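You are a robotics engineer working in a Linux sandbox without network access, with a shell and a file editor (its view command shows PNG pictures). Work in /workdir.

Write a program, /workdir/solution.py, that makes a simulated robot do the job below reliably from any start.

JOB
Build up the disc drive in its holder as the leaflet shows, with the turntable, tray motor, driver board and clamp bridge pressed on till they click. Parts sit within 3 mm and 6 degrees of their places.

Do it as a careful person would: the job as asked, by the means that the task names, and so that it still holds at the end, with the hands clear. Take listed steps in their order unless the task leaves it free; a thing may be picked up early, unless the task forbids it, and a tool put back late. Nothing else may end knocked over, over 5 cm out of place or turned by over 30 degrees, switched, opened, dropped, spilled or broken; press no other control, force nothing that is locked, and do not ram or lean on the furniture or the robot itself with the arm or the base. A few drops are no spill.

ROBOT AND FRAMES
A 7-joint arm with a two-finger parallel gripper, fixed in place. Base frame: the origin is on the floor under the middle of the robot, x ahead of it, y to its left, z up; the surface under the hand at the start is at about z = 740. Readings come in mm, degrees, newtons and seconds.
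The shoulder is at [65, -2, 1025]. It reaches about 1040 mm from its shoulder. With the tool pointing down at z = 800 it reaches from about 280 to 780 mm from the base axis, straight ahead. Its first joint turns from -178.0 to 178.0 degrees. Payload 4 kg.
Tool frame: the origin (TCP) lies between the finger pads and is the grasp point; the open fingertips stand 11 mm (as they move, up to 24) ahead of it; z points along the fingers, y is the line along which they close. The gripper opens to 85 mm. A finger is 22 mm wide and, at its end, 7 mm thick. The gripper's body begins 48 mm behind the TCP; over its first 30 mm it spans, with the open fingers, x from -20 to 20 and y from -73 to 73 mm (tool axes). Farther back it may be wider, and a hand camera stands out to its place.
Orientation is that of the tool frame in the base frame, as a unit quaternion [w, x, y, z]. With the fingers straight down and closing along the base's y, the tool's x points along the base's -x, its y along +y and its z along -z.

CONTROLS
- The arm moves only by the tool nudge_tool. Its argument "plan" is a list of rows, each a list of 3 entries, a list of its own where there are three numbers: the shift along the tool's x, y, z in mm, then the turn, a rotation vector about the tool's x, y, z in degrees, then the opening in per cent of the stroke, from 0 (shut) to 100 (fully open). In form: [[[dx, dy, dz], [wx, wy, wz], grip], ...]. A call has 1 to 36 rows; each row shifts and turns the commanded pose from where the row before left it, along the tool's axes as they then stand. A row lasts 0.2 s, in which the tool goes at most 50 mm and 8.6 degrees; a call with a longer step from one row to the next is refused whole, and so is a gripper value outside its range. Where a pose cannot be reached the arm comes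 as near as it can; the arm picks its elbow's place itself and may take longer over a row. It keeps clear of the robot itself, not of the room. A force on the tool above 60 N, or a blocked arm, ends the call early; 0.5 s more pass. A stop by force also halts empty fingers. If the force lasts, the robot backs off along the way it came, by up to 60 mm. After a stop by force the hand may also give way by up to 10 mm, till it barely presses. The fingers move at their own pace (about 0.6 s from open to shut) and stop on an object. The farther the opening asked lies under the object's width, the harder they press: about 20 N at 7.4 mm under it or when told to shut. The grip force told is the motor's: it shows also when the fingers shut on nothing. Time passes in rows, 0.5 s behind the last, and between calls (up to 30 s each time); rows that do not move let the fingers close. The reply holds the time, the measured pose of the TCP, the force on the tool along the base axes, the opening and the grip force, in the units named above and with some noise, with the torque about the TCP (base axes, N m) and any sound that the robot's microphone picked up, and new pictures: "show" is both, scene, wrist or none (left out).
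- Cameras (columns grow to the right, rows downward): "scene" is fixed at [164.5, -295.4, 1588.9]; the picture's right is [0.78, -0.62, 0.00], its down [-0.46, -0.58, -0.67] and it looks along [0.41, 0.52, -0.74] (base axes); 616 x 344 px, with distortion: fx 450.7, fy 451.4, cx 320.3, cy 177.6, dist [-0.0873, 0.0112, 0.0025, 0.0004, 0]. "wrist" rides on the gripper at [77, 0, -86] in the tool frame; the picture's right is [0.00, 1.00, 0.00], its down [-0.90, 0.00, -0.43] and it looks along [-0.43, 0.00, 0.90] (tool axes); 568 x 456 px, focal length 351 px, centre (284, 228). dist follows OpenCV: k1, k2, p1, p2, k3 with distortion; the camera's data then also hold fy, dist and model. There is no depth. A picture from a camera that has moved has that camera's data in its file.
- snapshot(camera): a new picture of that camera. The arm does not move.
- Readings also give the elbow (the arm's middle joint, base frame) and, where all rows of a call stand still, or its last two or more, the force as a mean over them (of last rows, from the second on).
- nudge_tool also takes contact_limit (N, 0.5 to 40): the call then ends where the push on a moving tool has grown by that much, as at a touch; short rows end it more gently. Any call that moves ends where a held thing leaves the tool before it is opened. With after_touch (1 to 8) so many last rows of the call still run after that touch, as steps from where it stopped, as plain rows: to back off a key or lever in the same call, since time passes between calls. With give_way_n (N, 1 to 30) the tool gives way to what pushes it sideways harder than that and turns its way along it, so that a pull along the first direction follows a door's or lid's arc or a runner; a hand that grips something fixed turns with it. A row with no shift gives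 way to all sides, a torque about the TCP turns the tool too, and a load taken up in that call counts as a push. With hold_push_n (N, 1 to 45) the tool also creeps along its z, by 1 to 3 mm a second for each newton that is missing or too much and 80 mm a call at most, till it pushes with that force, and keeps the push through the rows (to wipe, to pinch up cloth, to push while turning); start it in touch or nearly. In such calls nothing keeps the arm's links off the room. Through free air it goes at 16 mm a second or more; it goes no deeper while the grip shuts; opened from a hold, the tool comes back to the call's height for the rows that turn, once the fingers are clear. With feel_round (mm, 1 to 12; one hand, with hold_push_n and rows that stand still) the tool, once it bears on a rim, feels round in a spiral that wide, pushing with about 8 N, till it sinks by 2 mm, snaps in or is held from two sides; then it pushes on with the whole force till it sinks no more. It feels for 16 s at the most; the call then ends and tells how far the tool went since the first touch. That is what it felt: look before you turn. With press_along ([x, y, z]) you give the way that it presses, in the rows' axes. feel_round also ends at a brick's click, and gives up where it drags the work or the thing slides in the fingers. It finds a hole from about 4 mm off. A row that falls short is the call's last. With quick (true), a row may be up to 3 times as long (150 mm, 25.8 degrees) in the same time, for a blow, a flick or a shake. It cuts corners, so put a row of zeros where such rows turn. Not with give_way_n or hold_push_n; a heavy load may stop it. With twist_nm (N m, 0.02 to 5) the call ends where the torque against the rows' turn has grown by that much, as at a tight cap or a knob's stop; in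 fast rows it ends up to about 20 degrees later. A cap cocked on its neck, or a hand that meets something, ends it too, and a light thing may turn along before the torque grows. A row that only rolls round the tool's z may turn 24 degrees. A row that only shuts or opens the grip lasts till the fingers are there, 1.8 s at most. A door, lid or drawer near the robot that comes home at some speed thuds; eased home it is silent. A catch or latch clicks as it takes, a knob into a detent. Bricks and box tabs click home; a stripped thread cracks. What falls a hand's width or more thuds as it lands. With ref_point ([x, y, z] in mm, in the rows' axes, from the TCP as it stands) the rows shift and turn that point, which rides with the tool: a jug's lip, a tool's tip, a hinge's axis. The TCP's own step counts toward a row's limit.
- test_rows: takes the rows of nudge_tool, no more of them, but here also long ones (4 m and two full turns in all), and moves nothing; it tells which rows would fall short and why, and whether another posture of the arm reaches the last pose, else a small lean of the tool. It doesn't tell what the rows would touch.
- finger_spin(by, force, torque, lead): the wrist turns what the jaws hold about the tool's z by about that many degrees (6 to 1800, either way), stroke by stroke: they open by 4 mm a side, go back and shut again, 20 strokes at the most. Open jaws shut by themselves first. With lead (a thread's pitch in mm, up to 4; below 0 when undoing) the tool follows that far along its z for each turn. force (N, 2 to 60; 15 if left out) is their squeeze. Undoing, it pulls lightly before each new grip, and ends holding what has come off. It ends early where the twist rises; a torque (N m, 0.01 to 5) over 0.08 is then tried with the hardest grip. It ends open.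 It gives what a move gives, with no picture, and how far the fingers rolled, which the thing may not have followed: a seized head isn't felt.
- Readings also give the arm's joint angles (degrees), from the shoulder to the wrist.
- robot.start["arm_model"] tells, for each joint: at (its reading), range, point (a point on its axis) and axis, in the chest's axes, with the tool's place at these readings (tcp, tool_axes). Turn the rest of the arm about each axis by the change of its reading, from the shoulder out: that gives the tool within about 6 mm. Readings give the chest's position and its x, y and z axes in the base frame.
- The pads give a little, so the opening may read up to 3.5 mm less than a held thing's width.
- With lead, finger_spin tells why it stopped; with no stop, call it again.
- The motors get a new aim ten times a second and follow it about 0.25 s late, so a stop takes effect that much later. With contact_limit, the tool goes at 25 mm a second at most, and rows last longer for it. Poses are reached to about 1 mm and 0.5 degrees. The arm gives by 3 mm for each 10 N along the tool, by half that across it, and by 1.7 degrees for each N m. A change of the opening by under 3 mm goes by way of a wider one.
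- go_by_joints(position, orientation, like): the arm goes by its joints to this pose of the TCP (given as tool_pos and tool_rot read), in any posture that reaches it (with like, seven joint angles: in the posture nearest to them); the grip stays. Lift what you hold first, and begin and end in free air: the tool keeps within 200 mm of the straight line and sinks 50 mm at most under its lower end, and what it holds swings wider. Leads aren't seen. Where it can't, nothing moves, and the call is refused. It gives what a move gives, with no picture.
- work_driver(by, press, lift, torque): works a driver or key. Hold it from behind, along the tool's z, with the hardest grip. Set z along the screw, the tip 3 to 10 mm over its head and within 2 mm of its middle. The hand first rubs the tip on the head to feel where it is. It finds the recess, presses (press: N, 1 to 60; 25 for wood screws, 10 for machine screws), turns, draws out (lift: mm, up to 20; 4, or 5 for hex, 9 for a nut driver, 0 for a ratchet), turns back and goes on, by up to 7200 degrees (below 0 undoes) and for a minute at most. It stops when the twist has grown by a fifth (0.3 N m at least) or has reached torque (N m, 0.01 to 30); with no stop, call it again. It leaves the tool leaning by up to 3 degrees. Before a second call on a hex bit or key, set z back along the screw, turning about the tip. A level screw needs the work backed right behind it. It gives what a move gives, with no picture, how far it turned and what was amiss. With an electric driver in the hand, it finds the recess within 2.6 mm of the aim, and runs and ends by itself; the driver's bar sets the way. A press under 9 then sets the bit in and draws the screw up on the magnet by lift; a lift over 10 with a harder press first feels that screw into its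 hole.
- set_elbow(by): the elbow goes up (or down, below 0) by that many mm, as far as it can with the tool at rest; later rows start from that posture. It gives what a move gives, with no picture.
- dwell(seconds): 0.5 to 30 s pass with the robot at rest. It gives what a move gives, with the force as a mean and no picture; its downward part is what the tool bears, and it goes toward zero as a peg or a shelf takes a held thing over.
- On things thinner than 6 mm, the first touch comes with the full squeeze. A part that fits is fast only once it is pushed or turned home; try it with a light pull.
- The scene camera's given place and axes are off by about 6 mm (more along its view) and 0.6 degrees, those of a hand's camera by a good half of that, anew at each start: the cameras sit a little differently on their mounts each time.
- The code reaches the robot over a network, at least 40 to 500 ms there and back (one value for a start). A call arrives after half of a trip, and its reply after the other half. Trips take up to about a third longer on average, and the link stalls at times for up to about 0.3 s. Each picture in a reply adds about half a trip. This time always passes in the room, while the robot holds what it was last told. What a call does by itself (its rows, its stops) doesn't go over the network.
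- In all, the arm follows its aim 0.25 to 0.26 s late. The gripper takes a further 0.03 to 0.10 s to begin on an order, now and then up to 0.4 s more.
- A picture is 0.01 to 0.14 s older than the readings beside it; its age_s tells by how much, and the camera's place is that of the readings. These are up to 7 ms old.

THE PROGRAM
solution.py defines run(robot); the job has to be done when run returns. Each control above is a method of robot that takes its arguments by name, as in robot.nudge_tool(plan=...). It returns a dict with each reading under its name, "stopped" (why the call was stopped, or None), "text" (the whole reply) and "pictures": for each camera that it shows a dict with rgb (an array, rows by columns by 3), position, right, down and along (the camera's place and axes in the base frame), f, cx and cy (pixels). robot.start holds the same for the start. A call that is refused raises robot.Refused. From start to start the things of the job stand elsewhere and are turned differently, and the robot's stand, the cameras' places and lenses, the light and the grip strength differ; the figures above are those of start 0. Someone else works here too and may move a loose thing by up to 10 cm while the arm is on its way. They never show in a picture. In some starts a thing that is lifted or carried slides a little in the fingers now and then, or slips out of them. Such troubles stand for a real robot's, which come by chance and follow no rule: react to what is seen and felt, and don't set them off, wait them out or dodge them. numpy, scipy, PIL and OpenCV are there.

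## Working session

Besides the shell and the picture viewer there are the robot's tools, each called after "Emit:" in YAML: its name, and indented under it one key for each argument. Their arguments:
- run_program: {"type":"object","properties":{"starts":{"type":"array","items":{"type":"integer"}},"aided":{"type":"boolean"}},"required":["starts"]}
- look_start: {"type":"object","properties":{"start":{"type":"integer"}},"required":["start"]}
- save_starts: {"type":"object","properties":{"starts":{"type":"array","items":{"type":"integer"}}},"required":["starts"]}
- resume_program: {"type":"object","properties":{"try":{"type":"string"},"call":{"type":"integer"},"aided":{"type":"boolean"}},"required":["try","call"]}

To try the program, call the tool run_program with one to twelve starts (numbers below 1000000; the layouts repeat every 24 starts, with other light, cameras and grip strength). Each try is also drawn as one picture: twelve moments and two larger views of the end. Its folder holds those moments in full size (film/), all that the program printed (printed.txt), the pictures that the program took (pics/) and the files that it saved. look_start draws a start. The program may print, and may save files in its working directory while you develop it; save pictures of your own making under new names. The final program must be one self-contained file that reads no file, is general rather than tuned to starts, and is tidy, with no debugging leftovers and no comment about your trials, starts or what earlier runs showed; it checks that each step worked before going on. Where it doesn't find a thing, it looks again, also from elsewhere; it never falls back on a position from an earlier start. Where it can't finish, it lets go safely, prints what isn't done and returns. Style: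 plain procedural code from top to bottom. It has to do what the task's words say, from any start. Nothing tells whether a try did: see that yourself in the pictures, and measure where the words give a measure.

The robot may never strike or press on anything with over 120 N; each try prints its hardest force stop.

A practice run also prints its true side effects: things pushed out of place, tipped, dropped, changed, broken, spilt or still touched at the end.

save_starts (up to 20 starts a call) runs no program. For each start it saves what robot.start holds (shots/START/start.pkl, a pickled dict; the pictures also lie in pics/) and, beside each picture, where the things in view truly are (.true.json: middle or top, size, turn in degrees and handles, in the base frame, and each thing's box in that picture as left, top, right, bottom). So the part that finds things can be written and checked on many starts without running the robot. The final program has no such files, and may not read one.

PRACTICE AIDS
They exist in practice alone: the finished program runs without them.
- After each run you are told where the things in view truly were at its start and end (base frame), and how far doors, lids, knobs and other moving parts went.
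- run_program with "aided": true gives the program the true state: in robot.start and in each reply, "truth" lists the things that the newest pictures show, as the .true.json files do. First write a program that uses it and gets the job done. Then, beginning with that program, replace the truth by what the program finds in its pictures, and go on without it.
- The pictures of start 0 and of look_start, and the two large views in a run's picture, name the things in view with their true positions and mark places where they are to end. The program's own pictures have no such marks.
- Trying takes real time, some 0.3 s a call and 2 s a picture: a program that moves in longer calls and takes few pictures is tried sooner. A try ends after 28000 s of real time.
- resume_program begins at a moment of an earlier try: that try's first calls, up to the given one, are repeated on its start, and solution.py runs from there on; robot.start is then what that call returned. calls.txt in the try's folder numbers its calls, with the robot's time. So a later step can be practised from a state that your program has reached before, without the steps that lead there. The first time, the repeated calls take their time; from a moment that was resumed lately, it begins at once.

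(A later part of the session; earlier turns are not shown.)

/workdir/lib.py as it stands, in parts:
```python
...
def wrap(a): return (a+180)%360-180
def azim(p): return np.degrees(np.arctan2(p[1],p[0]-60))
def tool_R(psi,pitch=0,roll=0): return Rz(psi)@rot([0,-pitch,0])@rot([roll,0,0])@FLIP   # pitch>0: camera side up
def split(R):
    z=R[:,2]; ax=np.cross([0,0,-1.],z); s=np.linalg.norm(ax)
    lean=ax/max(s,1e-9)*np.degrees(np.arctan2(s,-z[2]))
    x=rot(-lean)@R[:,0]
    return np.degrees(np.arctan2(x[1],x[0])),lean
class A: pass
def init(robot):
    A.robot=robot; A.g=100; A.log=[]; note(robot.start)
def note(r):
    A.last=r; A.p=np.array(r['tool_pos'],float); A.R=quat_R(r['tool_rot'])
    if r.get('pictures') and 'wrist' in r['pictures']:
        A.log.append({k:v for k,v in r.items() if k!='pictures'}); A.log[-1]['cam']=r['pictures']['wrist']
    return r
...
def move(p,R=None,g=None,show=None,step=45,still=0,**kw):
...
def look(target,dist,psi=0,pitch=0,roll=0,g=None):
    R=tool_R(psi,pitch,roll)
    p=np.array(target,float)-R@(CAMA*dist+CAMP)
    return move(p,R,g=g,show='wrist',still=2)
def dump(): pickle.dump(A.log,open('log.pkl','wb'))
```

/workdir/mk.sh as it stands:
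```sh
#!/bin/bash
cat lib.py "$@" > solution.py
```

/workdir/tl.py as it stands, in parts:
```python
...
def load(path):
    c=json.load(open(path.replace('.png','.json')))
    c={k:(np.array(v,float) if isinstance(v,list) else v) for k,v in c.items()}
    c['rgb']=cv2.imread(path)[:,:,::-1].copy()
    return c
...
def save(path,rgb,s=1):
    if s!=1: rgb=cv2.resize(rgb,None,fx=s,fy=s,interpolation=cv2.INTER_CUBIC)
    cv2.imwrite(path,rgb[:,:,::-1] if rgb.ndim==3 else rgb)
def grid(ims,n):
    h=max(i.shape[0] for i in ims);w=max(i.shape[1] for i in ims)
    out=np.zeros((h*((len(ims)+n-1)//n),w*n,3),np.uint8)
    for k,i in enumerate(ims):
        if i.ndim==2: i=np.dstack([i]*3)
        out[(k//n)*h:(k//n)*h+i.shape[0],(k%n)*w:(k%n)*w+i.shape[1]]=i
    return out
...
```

View /workdir/v/a.png

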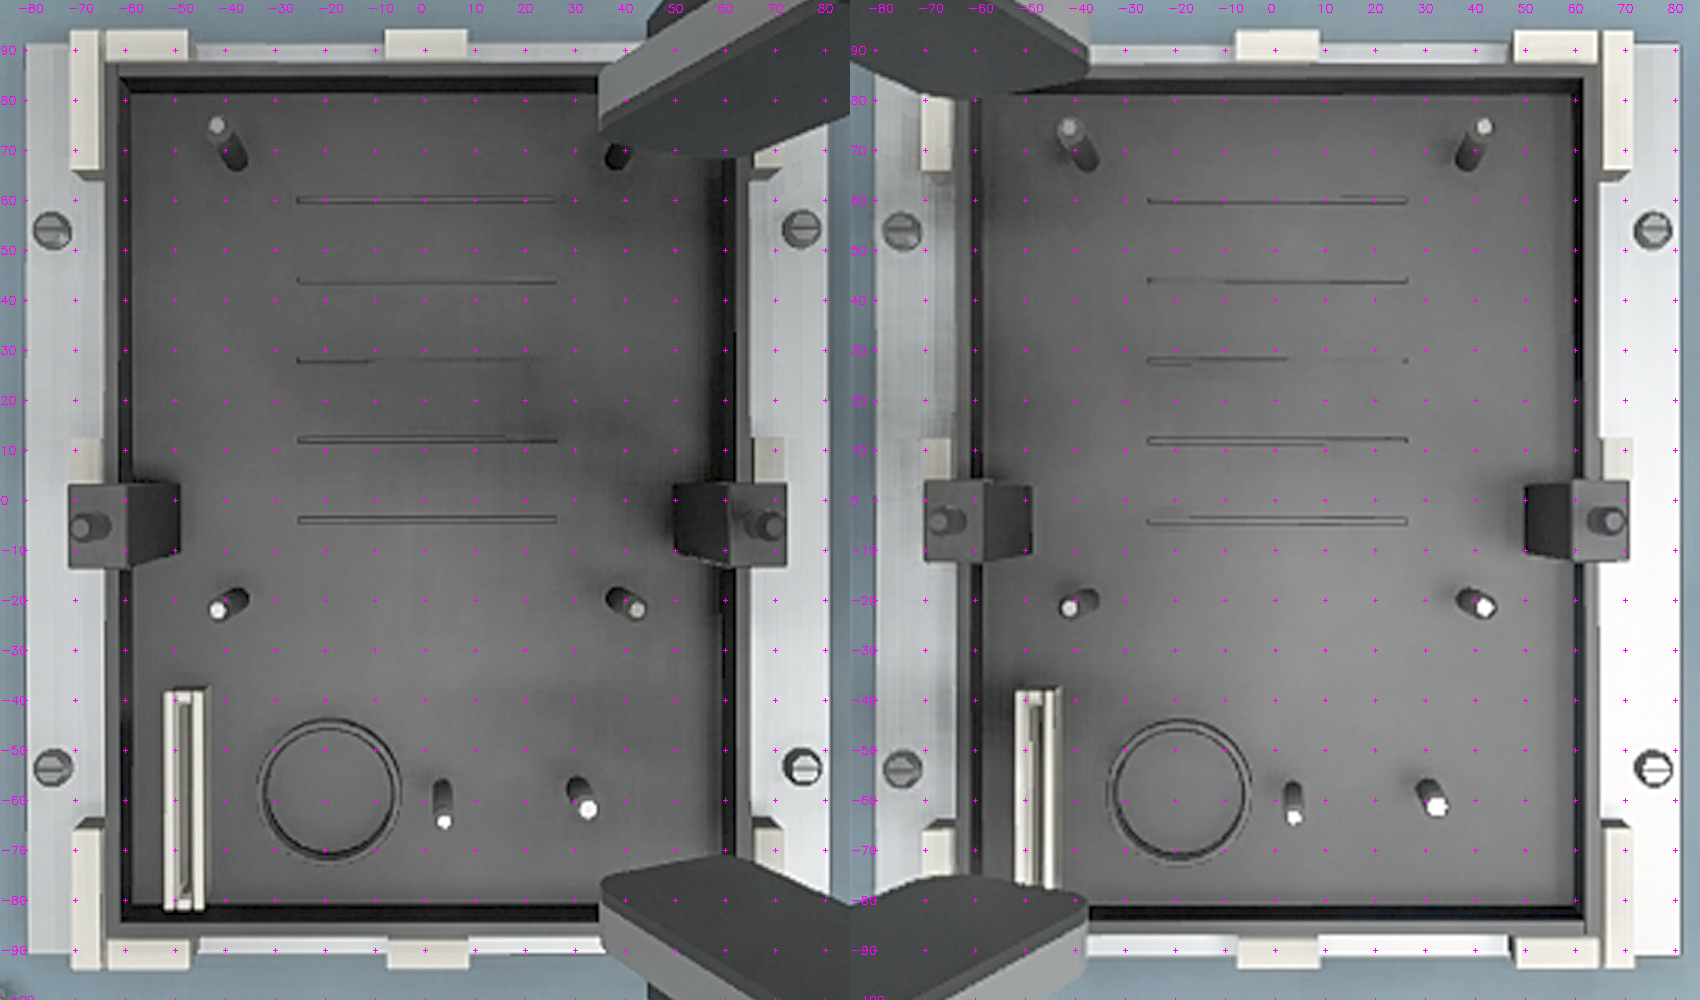

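```bash
cd /workdir; cat > eng.py <<'EOF'
import numpy as np, cv2
from scipy.spatial.transform import Rotation
from types import SimpleNamespace as Rec

def rot(v): return Rotation.from_rotvec(v, degrees=True).as_matrix()
def pose(p=(0,0,0), R=np.eye(3)):
    T=np.eye(4); T[:3,:3]=R; T[:3,3]=p; return T
def apply(T,P): return np.asarray(P,float)@T[:3,:3].T+T[:3,3]
inv=np.linalg.inv
def unit(v): return v/np.maximum(np.linalg.norm(v,axis=-1,keepdims=True),1e-9)

def box(x,y,sx,sy,z0,z1): return ('box',x-sx/2,x+sx/2,y-sy/2,y+sy/2,z0,z1)
def cyl(x,y,r,z0,z1,r1=None): return ('cyl',x,y,z0,z1,r,r if r1 is None else r1)
def ring(x,y,r,z): return ('ring',x,y,z,r)
def rect(x,y,sx,sy,z): return ('rect',x-sx/2,x+sx/2,y-sy/2,y+sy/2,z)

def build(shapes,step,like=None):
    P=[];D=[];counts=[];K=[]
    def num(length,least):
        n=like.counts[len(counts)] if like else max(least,int(round(length/step))); counts.append(n); return n
    def line(a,b):
        a,b=np.array(a,float),np.array(b,float); n=num(np.linalg.norm(b-a),1)
        P.append(a+np.outer((np.arange(n)+0.5)/n,b-a)); D.append(np.tile(unit(b-a),(n,1))); K.append(np.full(n,k))
    def circle(x,y,z,r):
        n=num(2*np.pi*r,10); a=np.arange(n)*2*np.pi/n
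        P.append(np.c_[x+r*np.cos(a),y+r*np.sin(a),z+0*a]); D.append(np.c_[-np.sin(a),np.cos(a),0*a]); K.append(np.full(n,k))
    def frame(x0,x1,y0,y1,z):
        for y in (y0,y1): line((x0,y,z),(x1,y,z))
        for x in (x0,x1): line((x,y0,z),(x,y1,z))
    flanks=[]
    for k,(kind,*s) in enumerate(shapes):
        if kind=='box':
            frame(*s[:4],s[4]); frame(*s[:4],s[5])
            for x in s[0:2]:
                for y in s[2:4]: line((x,y,s[4]),(x,y,s[5]))
        elif kind=='cyl':
            circle(s[0],s[1],s[2],s[4]); circle(s[0],s[1],s[3],s[5])
            n=num(s[3]-s[2],1)
            for t in (np.arange(n)+0.5)/n: flanks.append((s[0],s[1],s[2]+t*(s[3]-s[2]),s[4]+t*(s[5]-s[4]),(s[5]-s[4])/(s[3]-s[2]),k))
        elif kind=='ring': circle(*s)
        elif kind=='rect': frame(*s)
    return Rec(P=np.vstack(P),D=np.vstack(D),K=np.concatenate(K),counts=counts,flanks=np.array(flanks).reshape(-1,6),shapes=shapes,
               boxes=np.array([s[1:] for s in shapes if s[0]=='box'],float).reshape(-1,3,2),
               cyls=np.array([s[1:] for s in shapes if s[0]=='cyl'],float).reshape(-1,6))

def outline(m,eye):
    f=m.flanks; e=eye-f[:,:3]; d=np.maximum(np.hypot(e[:,0],e[:,1]),1e-6)
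    c=(f[:,3]+f[:,4]*e[:,2])/d
    P=[m.P];D=[m.D]
    for sign in (1,-1):
        a=np.arctan2(e[:,1],e[:,0])+sign*np.arccos(np.clip(c,-1,1)); r=np.c_[np.cos(a),np.sin(a),0*a]
        P.append(f[:,:3]+r*f[:,3:4]); D.append(unit(r*f[:,4:5]+[0,0,1]))
    return np.vstack(P),np.vstack(D),np.r_[np.ones(len(m.P),bool),abs(c)<0.97,abs(c)<0.97]

def hidden(m,P,eye,shrink=0.12):
    d=eye-P; d=np.where(abs(d)<1e-6,1e-6,d); out=np.zeros(len(P),bool)
    if len(m.boxes):
        a=(m.boxes[:,:,0]+shrink-P[:,None])/d[:,None]; b=(m.boxes[:,:,1]-shrink-P[:,None])/d[:,None]
        out|=(np.maximum(np.minimum(a,b).max(2),0)<np.minimum(np.maximum(a,b).min(2),1)).any(1)
    if len(m.cyls):
        c=m.cyls; a=(c[:,2]+shrink-P[:,2:])/d[:,2:]; b=(c[:,3]-shrink-P[:,2:])/d[:,2:]
        t0,t1=np.maximum(np.minimum(a,b),0),np.minimum(np.maximum(a,b),1)
        ox,oy=P[:,:1]-c[:,0],P[:,1:2]-c[:,1]; k=(c[:,5]-c[:,4])/(c[:,3]-c[:,2])
        r=c[:,4]+k*(P[:,2:]-c[:,2])-shrink; dr=k*d[:,2:]
        qa=d[:,:1]**2+d[:,1:2]**2-dr**2; qb=ox*d[:,:1]+oy*d[:,1:2]-r*dr; qc=ox**2+oy**2-r**2
        least=np.min([(qa*t+2*qb)*t+qc for t in (t0,t1,np.clip(-qb/np.maximum(qa,1e-9),t0,t1))],0)
        out|=((t0<t1)&(least<0)).any(1)
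    return out

FOCAL=350.9; CENTRE=np.array([283.5,227.5])
def pixels(Q): return CENTRE+FOCAL*Q[...,:2]/np.maximum(Q[...,2:],1)
def sample(img,uv):
    uv=uv.astype(np.float32)
    return cv2.remap(img,uv[...,0],uv[...,1],cv2.INTER_LINEAR,borderMode=cv2.BORDER_REPLICATE)
def make_view(c):
    u,_,vt=np.linalg.svd(np.array([c['right'],c['down'],c['along']]).T)
    img=cv2.GaussianBlur(c['rgb'].astype(np.float32),(0,0),0.6)
    free=np.ones(img.shape[:2],np.uint8); free[280:,:175]=0; free[280:,393:]=0; free[:2]=0; free[-2:]=0; free[:,:2]=0; free[:,-2:]=0
    return Rec(given=pose(c['position'],u@vt),rgb=c['rgb'],img=img,free=free)
def seen(m,T,view,C):
    """edge samples of model m at pose T in the camera at C: index, camera coords, pixel, image normal"""
    M=inv(C)@T; eye=inv(M)[:3,3]
    P,D,ok=outline(m,eye); Q=apply(M,P); uv=pixels(Q)
    ij=np.clip(np.round(uv).astype(int),0,[567,455])
    ok&=(view.free[ij[:,1],ij[:,0]]>0)&(Q[:,2]>20)
    t=pixels(Q+0.1*D@M[:3,:3].T)-uv
    ok&=np.linalg.norm(t,axis=1)*Q[:,2]/FOCAL>0.03
    i=np.flatnonzero(ok); i=i[~hidden(m,P[i],eye)]
    t=unit(t[i])
    return i,P[i],uv[i],np.c_[-t[:,1],t[:,0]]
def find_edges(view,uv,n,reach):
    s=np.arange(-np.ceil(reach)-1,np.ceil(reach)+1.01,0.5)
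    t=np.c_[n[:,1],-n[:,0]]
    prof=sum(sample(view.img,uv[:,None]+s[:,None]*n[:,None]+k*t[:,None]) for k in (-1,0,1))/3
    g=np.linalg.norm(prof[:,2:]-prof[:,:-2],axis=2); s=s[1:-1]
    level=np.sqrt(prof[:,1:-1].mean(2)+10)
    peak=(g[:,1:-1]>=g[:,:-2])&(g[:,1:-1]>g[:,2:])
    q=g/level; q=q**2/(q**2+0.6**2)
    merit=np.where(peak,(q*np.sqrt(np.minimum(g/level,4)))[:,1:-1]*np.exp(-(s[1:-1]/reach)**2),0)
    j=merit.argmax(1)+1; r=np.arange(len(uv))
    a,b,c=g[r,j-1],g[r,j],g[r,j+1]
    off=s[j]+0.25*(a-c)/np.minimum(a-2*b+c,-1e-6)
    w=np.where(peak[r,j-1],q[r,j],0)
    return np.where(w>0,off,reach),w
def nudged(T,x): return T@pose(x[:3],rot(x[3:6]))
EOF
cat > dev.py <<'EOF'
from eng import *
import pickle,glob,json
from tl import grid,save,load
def views_of(path):
    L=pickle.load(open(path,'rb')); return [make_view(r['cam']) for r in L],L
def fit_params(fn,par,free,step,groups,h,fit_h=False,reaches=(5,3,3,2,2,1.5,1.5,1.5),verbose=True,fit_f=False):
    """groups: list of dict(T,views,dof(mask of 6)); h hand-eye 6 vec"""
    import eng
    par=dict(par); h=np.array(h,float)
    for reach in reaches:
        m=build(fn(Rec(**par)),step); ms=[build(fn(Rec(**{**par,k:par[k]+0.01})),step,m) for k in free]
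        nP=len(free); N=nP+7+6*len(groups); H=np.zeros((N,N)); b=np.zeros(N); st=[]
        for gi,g in enumerate(groups):
            for v in g['views']:
                C=nudged(v.given,h); T=g['T']
                i,P,uv,n=seen(m,T,v,C)
                if len(i)<5: continue
                off,w=find_edges(v,uv,n,reach)
                M=inv(C)@T; eye=inv(M)[:3,3]; J=np.zeros((len(i),N))
                f=lambda Q:((pixels(Q)-uv)*n).sum(1)/0.01
                for k,mk in enumerate(ms): J[:,k]=f(apply(M,outline(mk,eye)[0][i]))
                for k in range(6):
                    e=np.eye(6)[k]*0.01
                    if fit_h: J[:,nP+k]=f(apply(inv(nudged(v.given,h+e))@T,P))
                    if g['dof'][k]: J[:,nP+7+6*gi+k]=f(apply(inv(C)@nudged(T,e),P))
                if fit_f: J[:,nP+6]=((uv-CENTRE)*n).sum(1)/eng.FOCAL
                w=w/(1+(off/(reach/3))**2)**2
                H+=J.T@(J*w[:,None]); b+=J.T@(w*off); st.append(np.c_[off,w])
        x=np.linalg.solve(H+np.eye(N)*0.3,b)
        for k,name in enumerate(free): par[name]+=x[k]
        h+=x[nP:nP+6]; eng.FOCAL+=x[nP+6]
        for gi,g in enumerate(groups): g['T']=nudged(g['T'],x[nP+7+6*gi:][:6])
    st=np.vstack(st); sd=np.sqrt(np.diag(inv(H+np.eye(N)*0.3)))*0.5
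    if verbose:
        print('rms',np.sqrt((st[:,0]**2*st[:,1]).sum()/st[:,1].sum()).round(3),'w',st[:,1].mean().round(2),'h',h.round(2),'f',round(eng.FOCAL,2))
        print(' '.join('%s=%.2f(%.2f)'%(k,par[k],s) for k,s in zip(free,sd)))
        for g in groups: print('  T',g['T'][:3,3].round(2),'yaw %.2f tilt %.2f'%(np.degrees(np.arctan2(g['T'][1,0],g['T'][0,0])),np.degrees(np.arccos(min(1,g['T'][2,2])))))
    return par,h
def overlay(m,T,v,C,s=3,size=None,gam=0.7,dots=True):
    i,P,uv,n=seen(m,T,v,C)
    im=cv2.resize((255*(v.rgb/255.)**gam).astype(np.uint8),None,fx=s,fy=s,interpolation=cv2.INTER_CUBIC)
    if dots:
        for u in uv: cv2.circle(im,tuple(np.round((u+0.5)*s-0.5).astype(int)),1 if s>2.5 else 0,(255,0,255),-1)
    if size:
        c=(pixels(apply(inv(C)@T,m.P.mean(0)))+0.5)*s
        im=cv2.getRectSubPix(im,(int(size*s),int(size*s)),(float(round(c[0])+0.5),float(round(c[1])+0.5)))
    return im
EOF
cat > m_frame.py <<'EOF'
from dev import *
def frame(p):
    s=[box(0,0,p.px,p.py,-8,p.pz)]
    s+=[rect(0,0,p.wx,p.wy,p.wh),rect(0,0,p.ix,p.iy,p.wh),rect(0,0,p.ix,p.iy,0)]
    s=[box(0,0,p.px,p.py,-8,p.pz)]
    for a in (-1,1):
        s+=[box(a*(p.wx+p.ix)/4,0,(p.wx-p.ix)/2,p.wy,0,p.wh),box(0,a*(p.wy+p.iy)/4,p.wx,(p.wy-p.iy)/2,0,p.wh)]
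        s+=[box(a*p.tx,p.ty,p.tw,p.tl,0,p.th),cyl(a*p.tpx,p.ty,p.tpr,p.th,p.tph-1.5),cyl(a*p.tpx,p.ty,p.tpr,p.tph-1.5,p.tph,p.tpr1)]
        s+=[box(a*p.bx,p.bmy,p.bw,p.bml,p.pz,p.bh),box(0,a*p.by,p.bnl,p.bw,p.pz,p.bh)]
        for b in (-1,1):
            s+=[box(a*p.bx,b*p.cy,p.bw,p.cl,p.pz,p.bh),box(a*p.dx,b*p.by,p.dl,p.bw,p.pz,p.bh),ring(a*p.sx,b*p.sy,p.sr,p.sz)]
        for y in (p.y0,p.y1): s+=[cyl(a*p.postx,y,p.postr,0,p.posth-2),cyl(a*p.postx,y,p.postr,p.posth-2,p.posth,p.postr1)]
    s+=[cyl(p.g1x,p.gy,p.g1r,0,p.g1h-1.5),cyl(p.g1x,p.gy,p.g1r,p.g1h-1.5,p.g1h,p.g1r1),cyl(p.g2x,p.gy,p.g2r,0,p.g2h-1.5),cyl(p.g2x,p.gy,p.g2r,p.g2h-1.5,p.g2h,p.g2r1)]
    s+=[ring(p.mx,p.my,p.mr0,p.mh),ring(p.mx,p.my,p.mr1,p.mh)]
    s+=[box(p.slx,p.sly,p.slw,p.sll,0,p.slh),rect(p.slx,p.sly,p.sliw,p.slil,p.slh)]
    return s
par=dict(px=164,py=186,pz=-3,wx=124,wy=168,ix=118,iy=162,wh=8,tx=54,ty=-4,tw=10,tl=14,th=37,tpx=54,tpr=2.3,tph=47,tpr1=1.5,bx=65.5,by=87.5,bw=5.5,bmy=4,bml=16,bnl=16,bh=7,cy=77,cl=27,dx=54,dl=16,sx=76,sy=54,sr=3.7,sz=-2,
 y0=-20,y1=68,postx=38,postr=2.3,posth=20,postr1=1.5,g1x=3.5,g2x=30.5,gy=-58,g1r=1.8,g2r=2.3,g1h=20,g2h=13,g1r1=1.2,g2r1=1.6,mx=-19.3,my=-58,mr0=12.8,mr1=14.2,mh=3,slx=-46.5,sly=-58,slw=7,sll=42,slh=7,sliw=2.6,slil=37)
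if __name__=='__main__':
    V,L=views_of('runs/005_start6/log.pkl');h=np.array([2.65,0.03,-4.45,0.22,0.39,-0.22])
    g=[dict(T=pose([570,250,748],rot([0,0,-90])),views=V[1:21],dof=[1,1,1,1,1,1])]
    par,h=fit_params(frame,par,list(par),3,g,h,True,(5,5,4,4,3,3,2,2,2,1.5,1.5,1.5,1.5))
    pickle.dump((par,h,g[0]['T']),open('v/frame.pkl','wb'))
    m=build(frame(Rec(**par)),1.5)
    save('v/a.png',grid([overlay(m,g[0]['T'],V[i],nudged(V[i].given,h),3)[100:950] for i in (10,13)],1))
EOF
time python3 m_frame.py
```

```text
rms 0.238 w 0.53 h [ 2.9   0.16 -4.99  0.23  0.33 -0.12] f 350.9
px=163.19(0.02) py=185.26(0.03) pz=-2.73(0.02) wx=124.28(0.02) wy=168.38(0.03) ix=118.65(0.02) iy=162.74(0.02) wh=9.11(0.02) tx=54.18(0.01) ty=-4.02(0.01) tw=9.63(0.03) tl=13.87(0.03) th=39.03(0.04) tpx=54.16(0.02) tpr=2.37(0.01) tph=47.05(0.04) tpr1=1.23(0.02) bx=66.77(0.01) by=88.80(0.01) bw=5.60(0.01) bmy=3.78(0.06) bml=16.53(0.13) bnl=16.07(0.05) bh=6.25(0.02) cy=78.04(0.02) cl=27.09(0.04) dx=54.55(0.02) dl=16.03(0.04) sx=76.08(0.02) sy=54.50(0.02) sr=4.02(0.02) sz=-2.10(0.05) y0=-20.07(0.01) y1=68.21(0.02) postx=38.11(0.01) postr=2.44(0.01) posth=20.28(0.03) postr1=1.16(0.01) g1x=3.02(0.02) g2x=30.12(0.02) gy=-58.08(0.02) g1r=1.88(0.02) g2r=2.32(0.02) g1h=21.28(0.05) g2h=14.21(0.05) g1r1=0.99(0.03) g2r1=1.51(0.03) mx=-19.28(0.02) my=-58.09(0.02) mr0=13.22(0.02) mr1=13.28(0.02) mh=2.32(0.04) slx=-47.11(0.02) sly=-58.13(0.03) slw=7.21(0.03) sll=41.59(0.07) slh=8.17(0.03) sliw=3.96(0.04) slil=38.41(0.13)
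  T [570.26 249.54 747.58] yaw -90.01 tilt 0.05
real	0m24.258s
user	0m36.693s
sys	0m0.491s
```

View /workdir/v/a.png

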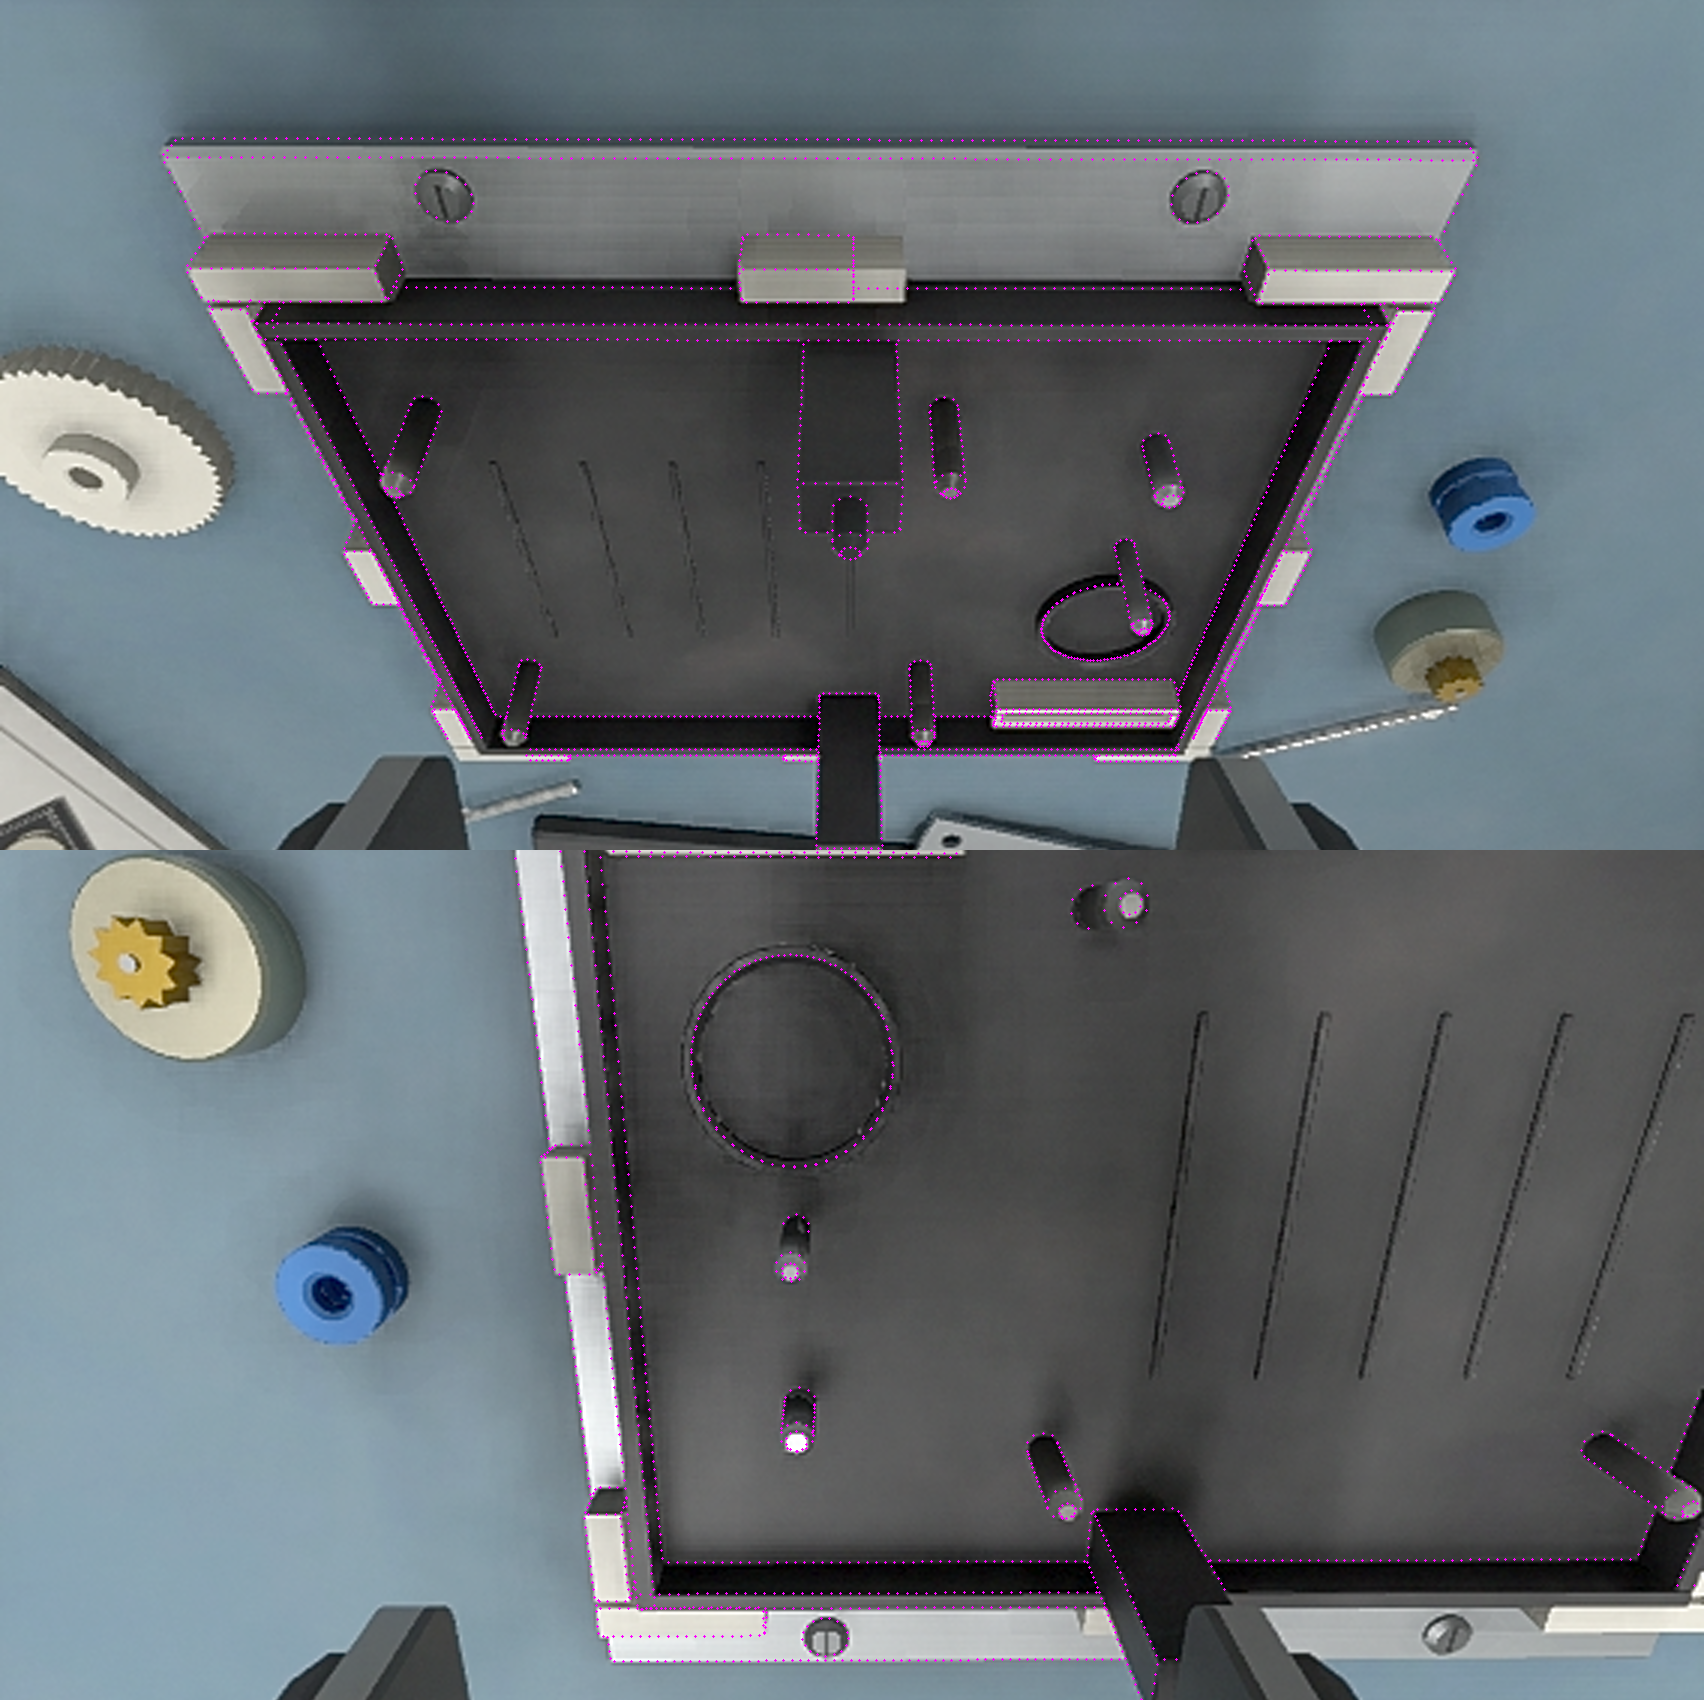

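```bash
cd /workdir; cat >> lib.py <<'EOF'
def upright():
    j=A.last['joint angles']; w=A.p-310*A.R[:,2]; a=azim(w); psi,_=split(A.R)
    q=Rot.from_matrix(A.R).as_quat()
    if abs(j[2])<15: return
    try: note(A.robot.go_by_joints(position=A.p.tolist(),orientation=[q[3],q[0],q[1],q[2]],like=[a,j[1],0,j[3],0,j[5],wrap(psi-a)]))
    except A.robot.Refused as e: print('refused',e)
    print(j,'->',A.last['joint angles'],A.last['time'])
EOF
cat > e5.py <<'EOF'
def run(robot):
    init(robot); t0=time.time(); idx={}
    T={'deck':([507,427,764],170),'bridge':([616,456,762],165),'motor':([435,282,750],150),'sled':([432,0,748],150),'clamper':([630,85,757],150),'double':([745,59,749],150),'turntable':([673,-102,746],150),'gear':([702,226,746],150)}
    for n,(t,d) in T.items():
        idx[n]=len(A.log); a=azim(t)
        move(A.p+[0,0,40]); upright()
        for psi,pitch in ((140,-28),(90,0),(70,-28),(0,20),(-70,-28),(-140,-15)):
            if n in('double','gear','bridge') and psi==0: psi=-80
            look(t,d+(15 if pitch>0 else 0),a+psi,pitch)
        move(A.p+[0,0,40],tool_R(a-90))
    print(idx,time.time()-t0,A.last['time'])
    dump()
EOF
./mk.sh e5.py
```

```text
(no output)
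```

Emit:
run_program:
  starts: [6]

```text
start 6: the program ran to its end; ended at 227 s after 66 calls; force stops 0; side effects: none; picture: runs/008_start6/film.png
truly, at the start (base frame, mm): orange damper middle [864.0, 39.0, 745.0], turned -85.0 degrees; orange damper middle [574.0, 56.0, 753.0], turned 37.0 degrees; blue damper middle [413.0, 131.0, 745.0], turned -49.0 degrees; blue damper middle [445.0, 238.0, 745.0], turned -28.0 degrees; motor deck middle [507.0, 427.0, 764.0], turned 70.0 degrees; guide rod middle [442.0, 326.0, 742.0], turned -64.0 degrees; guide rod middle [668.0, 367.0, 742.0], turned 116.0 degrees; laser sled middle [432.0, 0.0, 748.0], turned -162.0 degrees; large gear middle [702.0, 226.0, 746.0], turned -13.0 degrees; double gear middle [745.0, 59.0, 749.0], turned 127.0 degrees; disc clamper middle [630.0, 85.0, 757.0], turned -84.0 degrees; turntable middle [673.0, -102.0, 746.0], turned -89.0 degrees; tray motor middle [435.0, 282.0, 750.0], turned 92.0 degrees; driver board middle [680.0, -12.0, 762.0], turned -90.0 degrees; clamp bridge middle [616.0, 456.0, 762.0], turned -100.0 degrees; drive frame middle [570.0, 250.0, 770.0], turned -90.0 degrees
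truly, at the end (base frame, mm): orange damper middle [864.0, 39.0, 745.0], turned -85.0 degrees; orange damper middle [574.0, 56.0, 753.0], turned 37.0 degrees; blue damper middle [413.0, 131.0, 745.0], turned -49.0 degrees; blue damper middle [445.0, 238.0, 745.0], turned -28.0 degrees; motor deck middle [507.0, 427.0, 764.0], turned 70.0 degrees; guide rod middle [442.0, 326.0, 742.0], turned -64.0 degrees; guide rod middle [668.0, 367.0, 742.0], turned 116.0 degrees; laser sled middle [432.0, 0.0, 748.0], turned -162.0 degrees; large gear middle [702.0, 226.0, 746.0], turned -13.0 degrees; double gear middle [745.0, 59.0, 749.0], turned 127.0 degrees; disc clamper middle [630.0, 85.0, 757.0], turned -84.0 degrees; turntable middle [673.0, -102.0, 746.0], turned -89.0 degrees; tray motor middle [435.0, 282.0, 750.0], turned 92.0 degrees; driver board middle [680.0, -12.0, 762.0], turned -90.0 degrees; clamp bridge middle [616.0, 456.0, 762.0], turned -100.0 degrees; drive frame middle [570.0, 250.0, 770.0], turned -90.0 degrees
[61.0, 50.8, 41.8, 61.5, -31.5, 78.1, -70.8] -> [45.4, 46.9, 5.2, 60.4, -3.5, 73.1, -87.3] 27.4
SHORT None ['out of reach, approached as far as the arm can: row 2 (row 2: joint 4 at its end (1 is at the shoulder); short by 6.0 mm and 5.0 degrees)']
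SHORT None ['out of reach, approached as far as the arm can: row 4 (row 4: joint 4 at its end (1 is at the shoulder); short by 8.0 mm and 7.0 degrees)']
SHORT None ['out of reach, approached as far as the arm can: row 5 (row 5: joint 4 at its end (1 is at the shoulder); short by 4.0 mm and 4.0 degrees)']
SHORT None ['out of reach, approached as far as the arm can: row 7 (row 7: joint 4 at its end (1 is at the shoulder); short by 5.0 mm and 6.0 degrees)']
SHORT None ['out of reach, approached as far as the arm can: row 6 (row 6: joint 4 at its end (1 is at the shoulder); short by 4.0 mm and 6.0 degrees)']
SHORT None ['out of reach, approached as far as the arm can: row 7 (row 7: joint 4 at its end (1 is at the shoulder); short by 5.0 mm and 5.0 degrees)']
{'deck': 1, 'bridge': 7, 'motor': 13, 'sled': 19, 'clamper': 25, 'double': 31, 'turntable': 37, 'gear': 43} 157.06340909004211 227.0
```

```bash
cd /workdir
python3 -c "
from dev import *
V,L=views_of('runs/008_start6/log.pkl');h=np.array([2.9,.16,-4.99,.23,.33,-.12])
T={'motor':[435,282,750],'sled':[432,0,748],'clamper':[630,85,757],'double':[745,59,749],'turntable':[673,-102,746],'gear':[702,226,746]}
ims=[]
for k,(n,t) in enumerate(T.items()):
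    for v in V[13+6*k:19+6*k]:
        c=pixels(apply(inv(nudged(v.given,h)),t))
        ims.append(cv2.resize(cv2.getRectSubPix((255*(v.rgb/255.)**0.7).astype(np.uint8),(120,110),tuple(map(float,c))),None,fx=2.4,fy=2.4,interpolation=cv2.INTER_CUBIC))
save('v/a.png',grid(ims,6))
save('v/b.png',grid([(255*(v.rgb/255.)**0.7).astype(np.uint8)[40:400] for v in V[1:13]],3))
"
```

```text
(no output)
```

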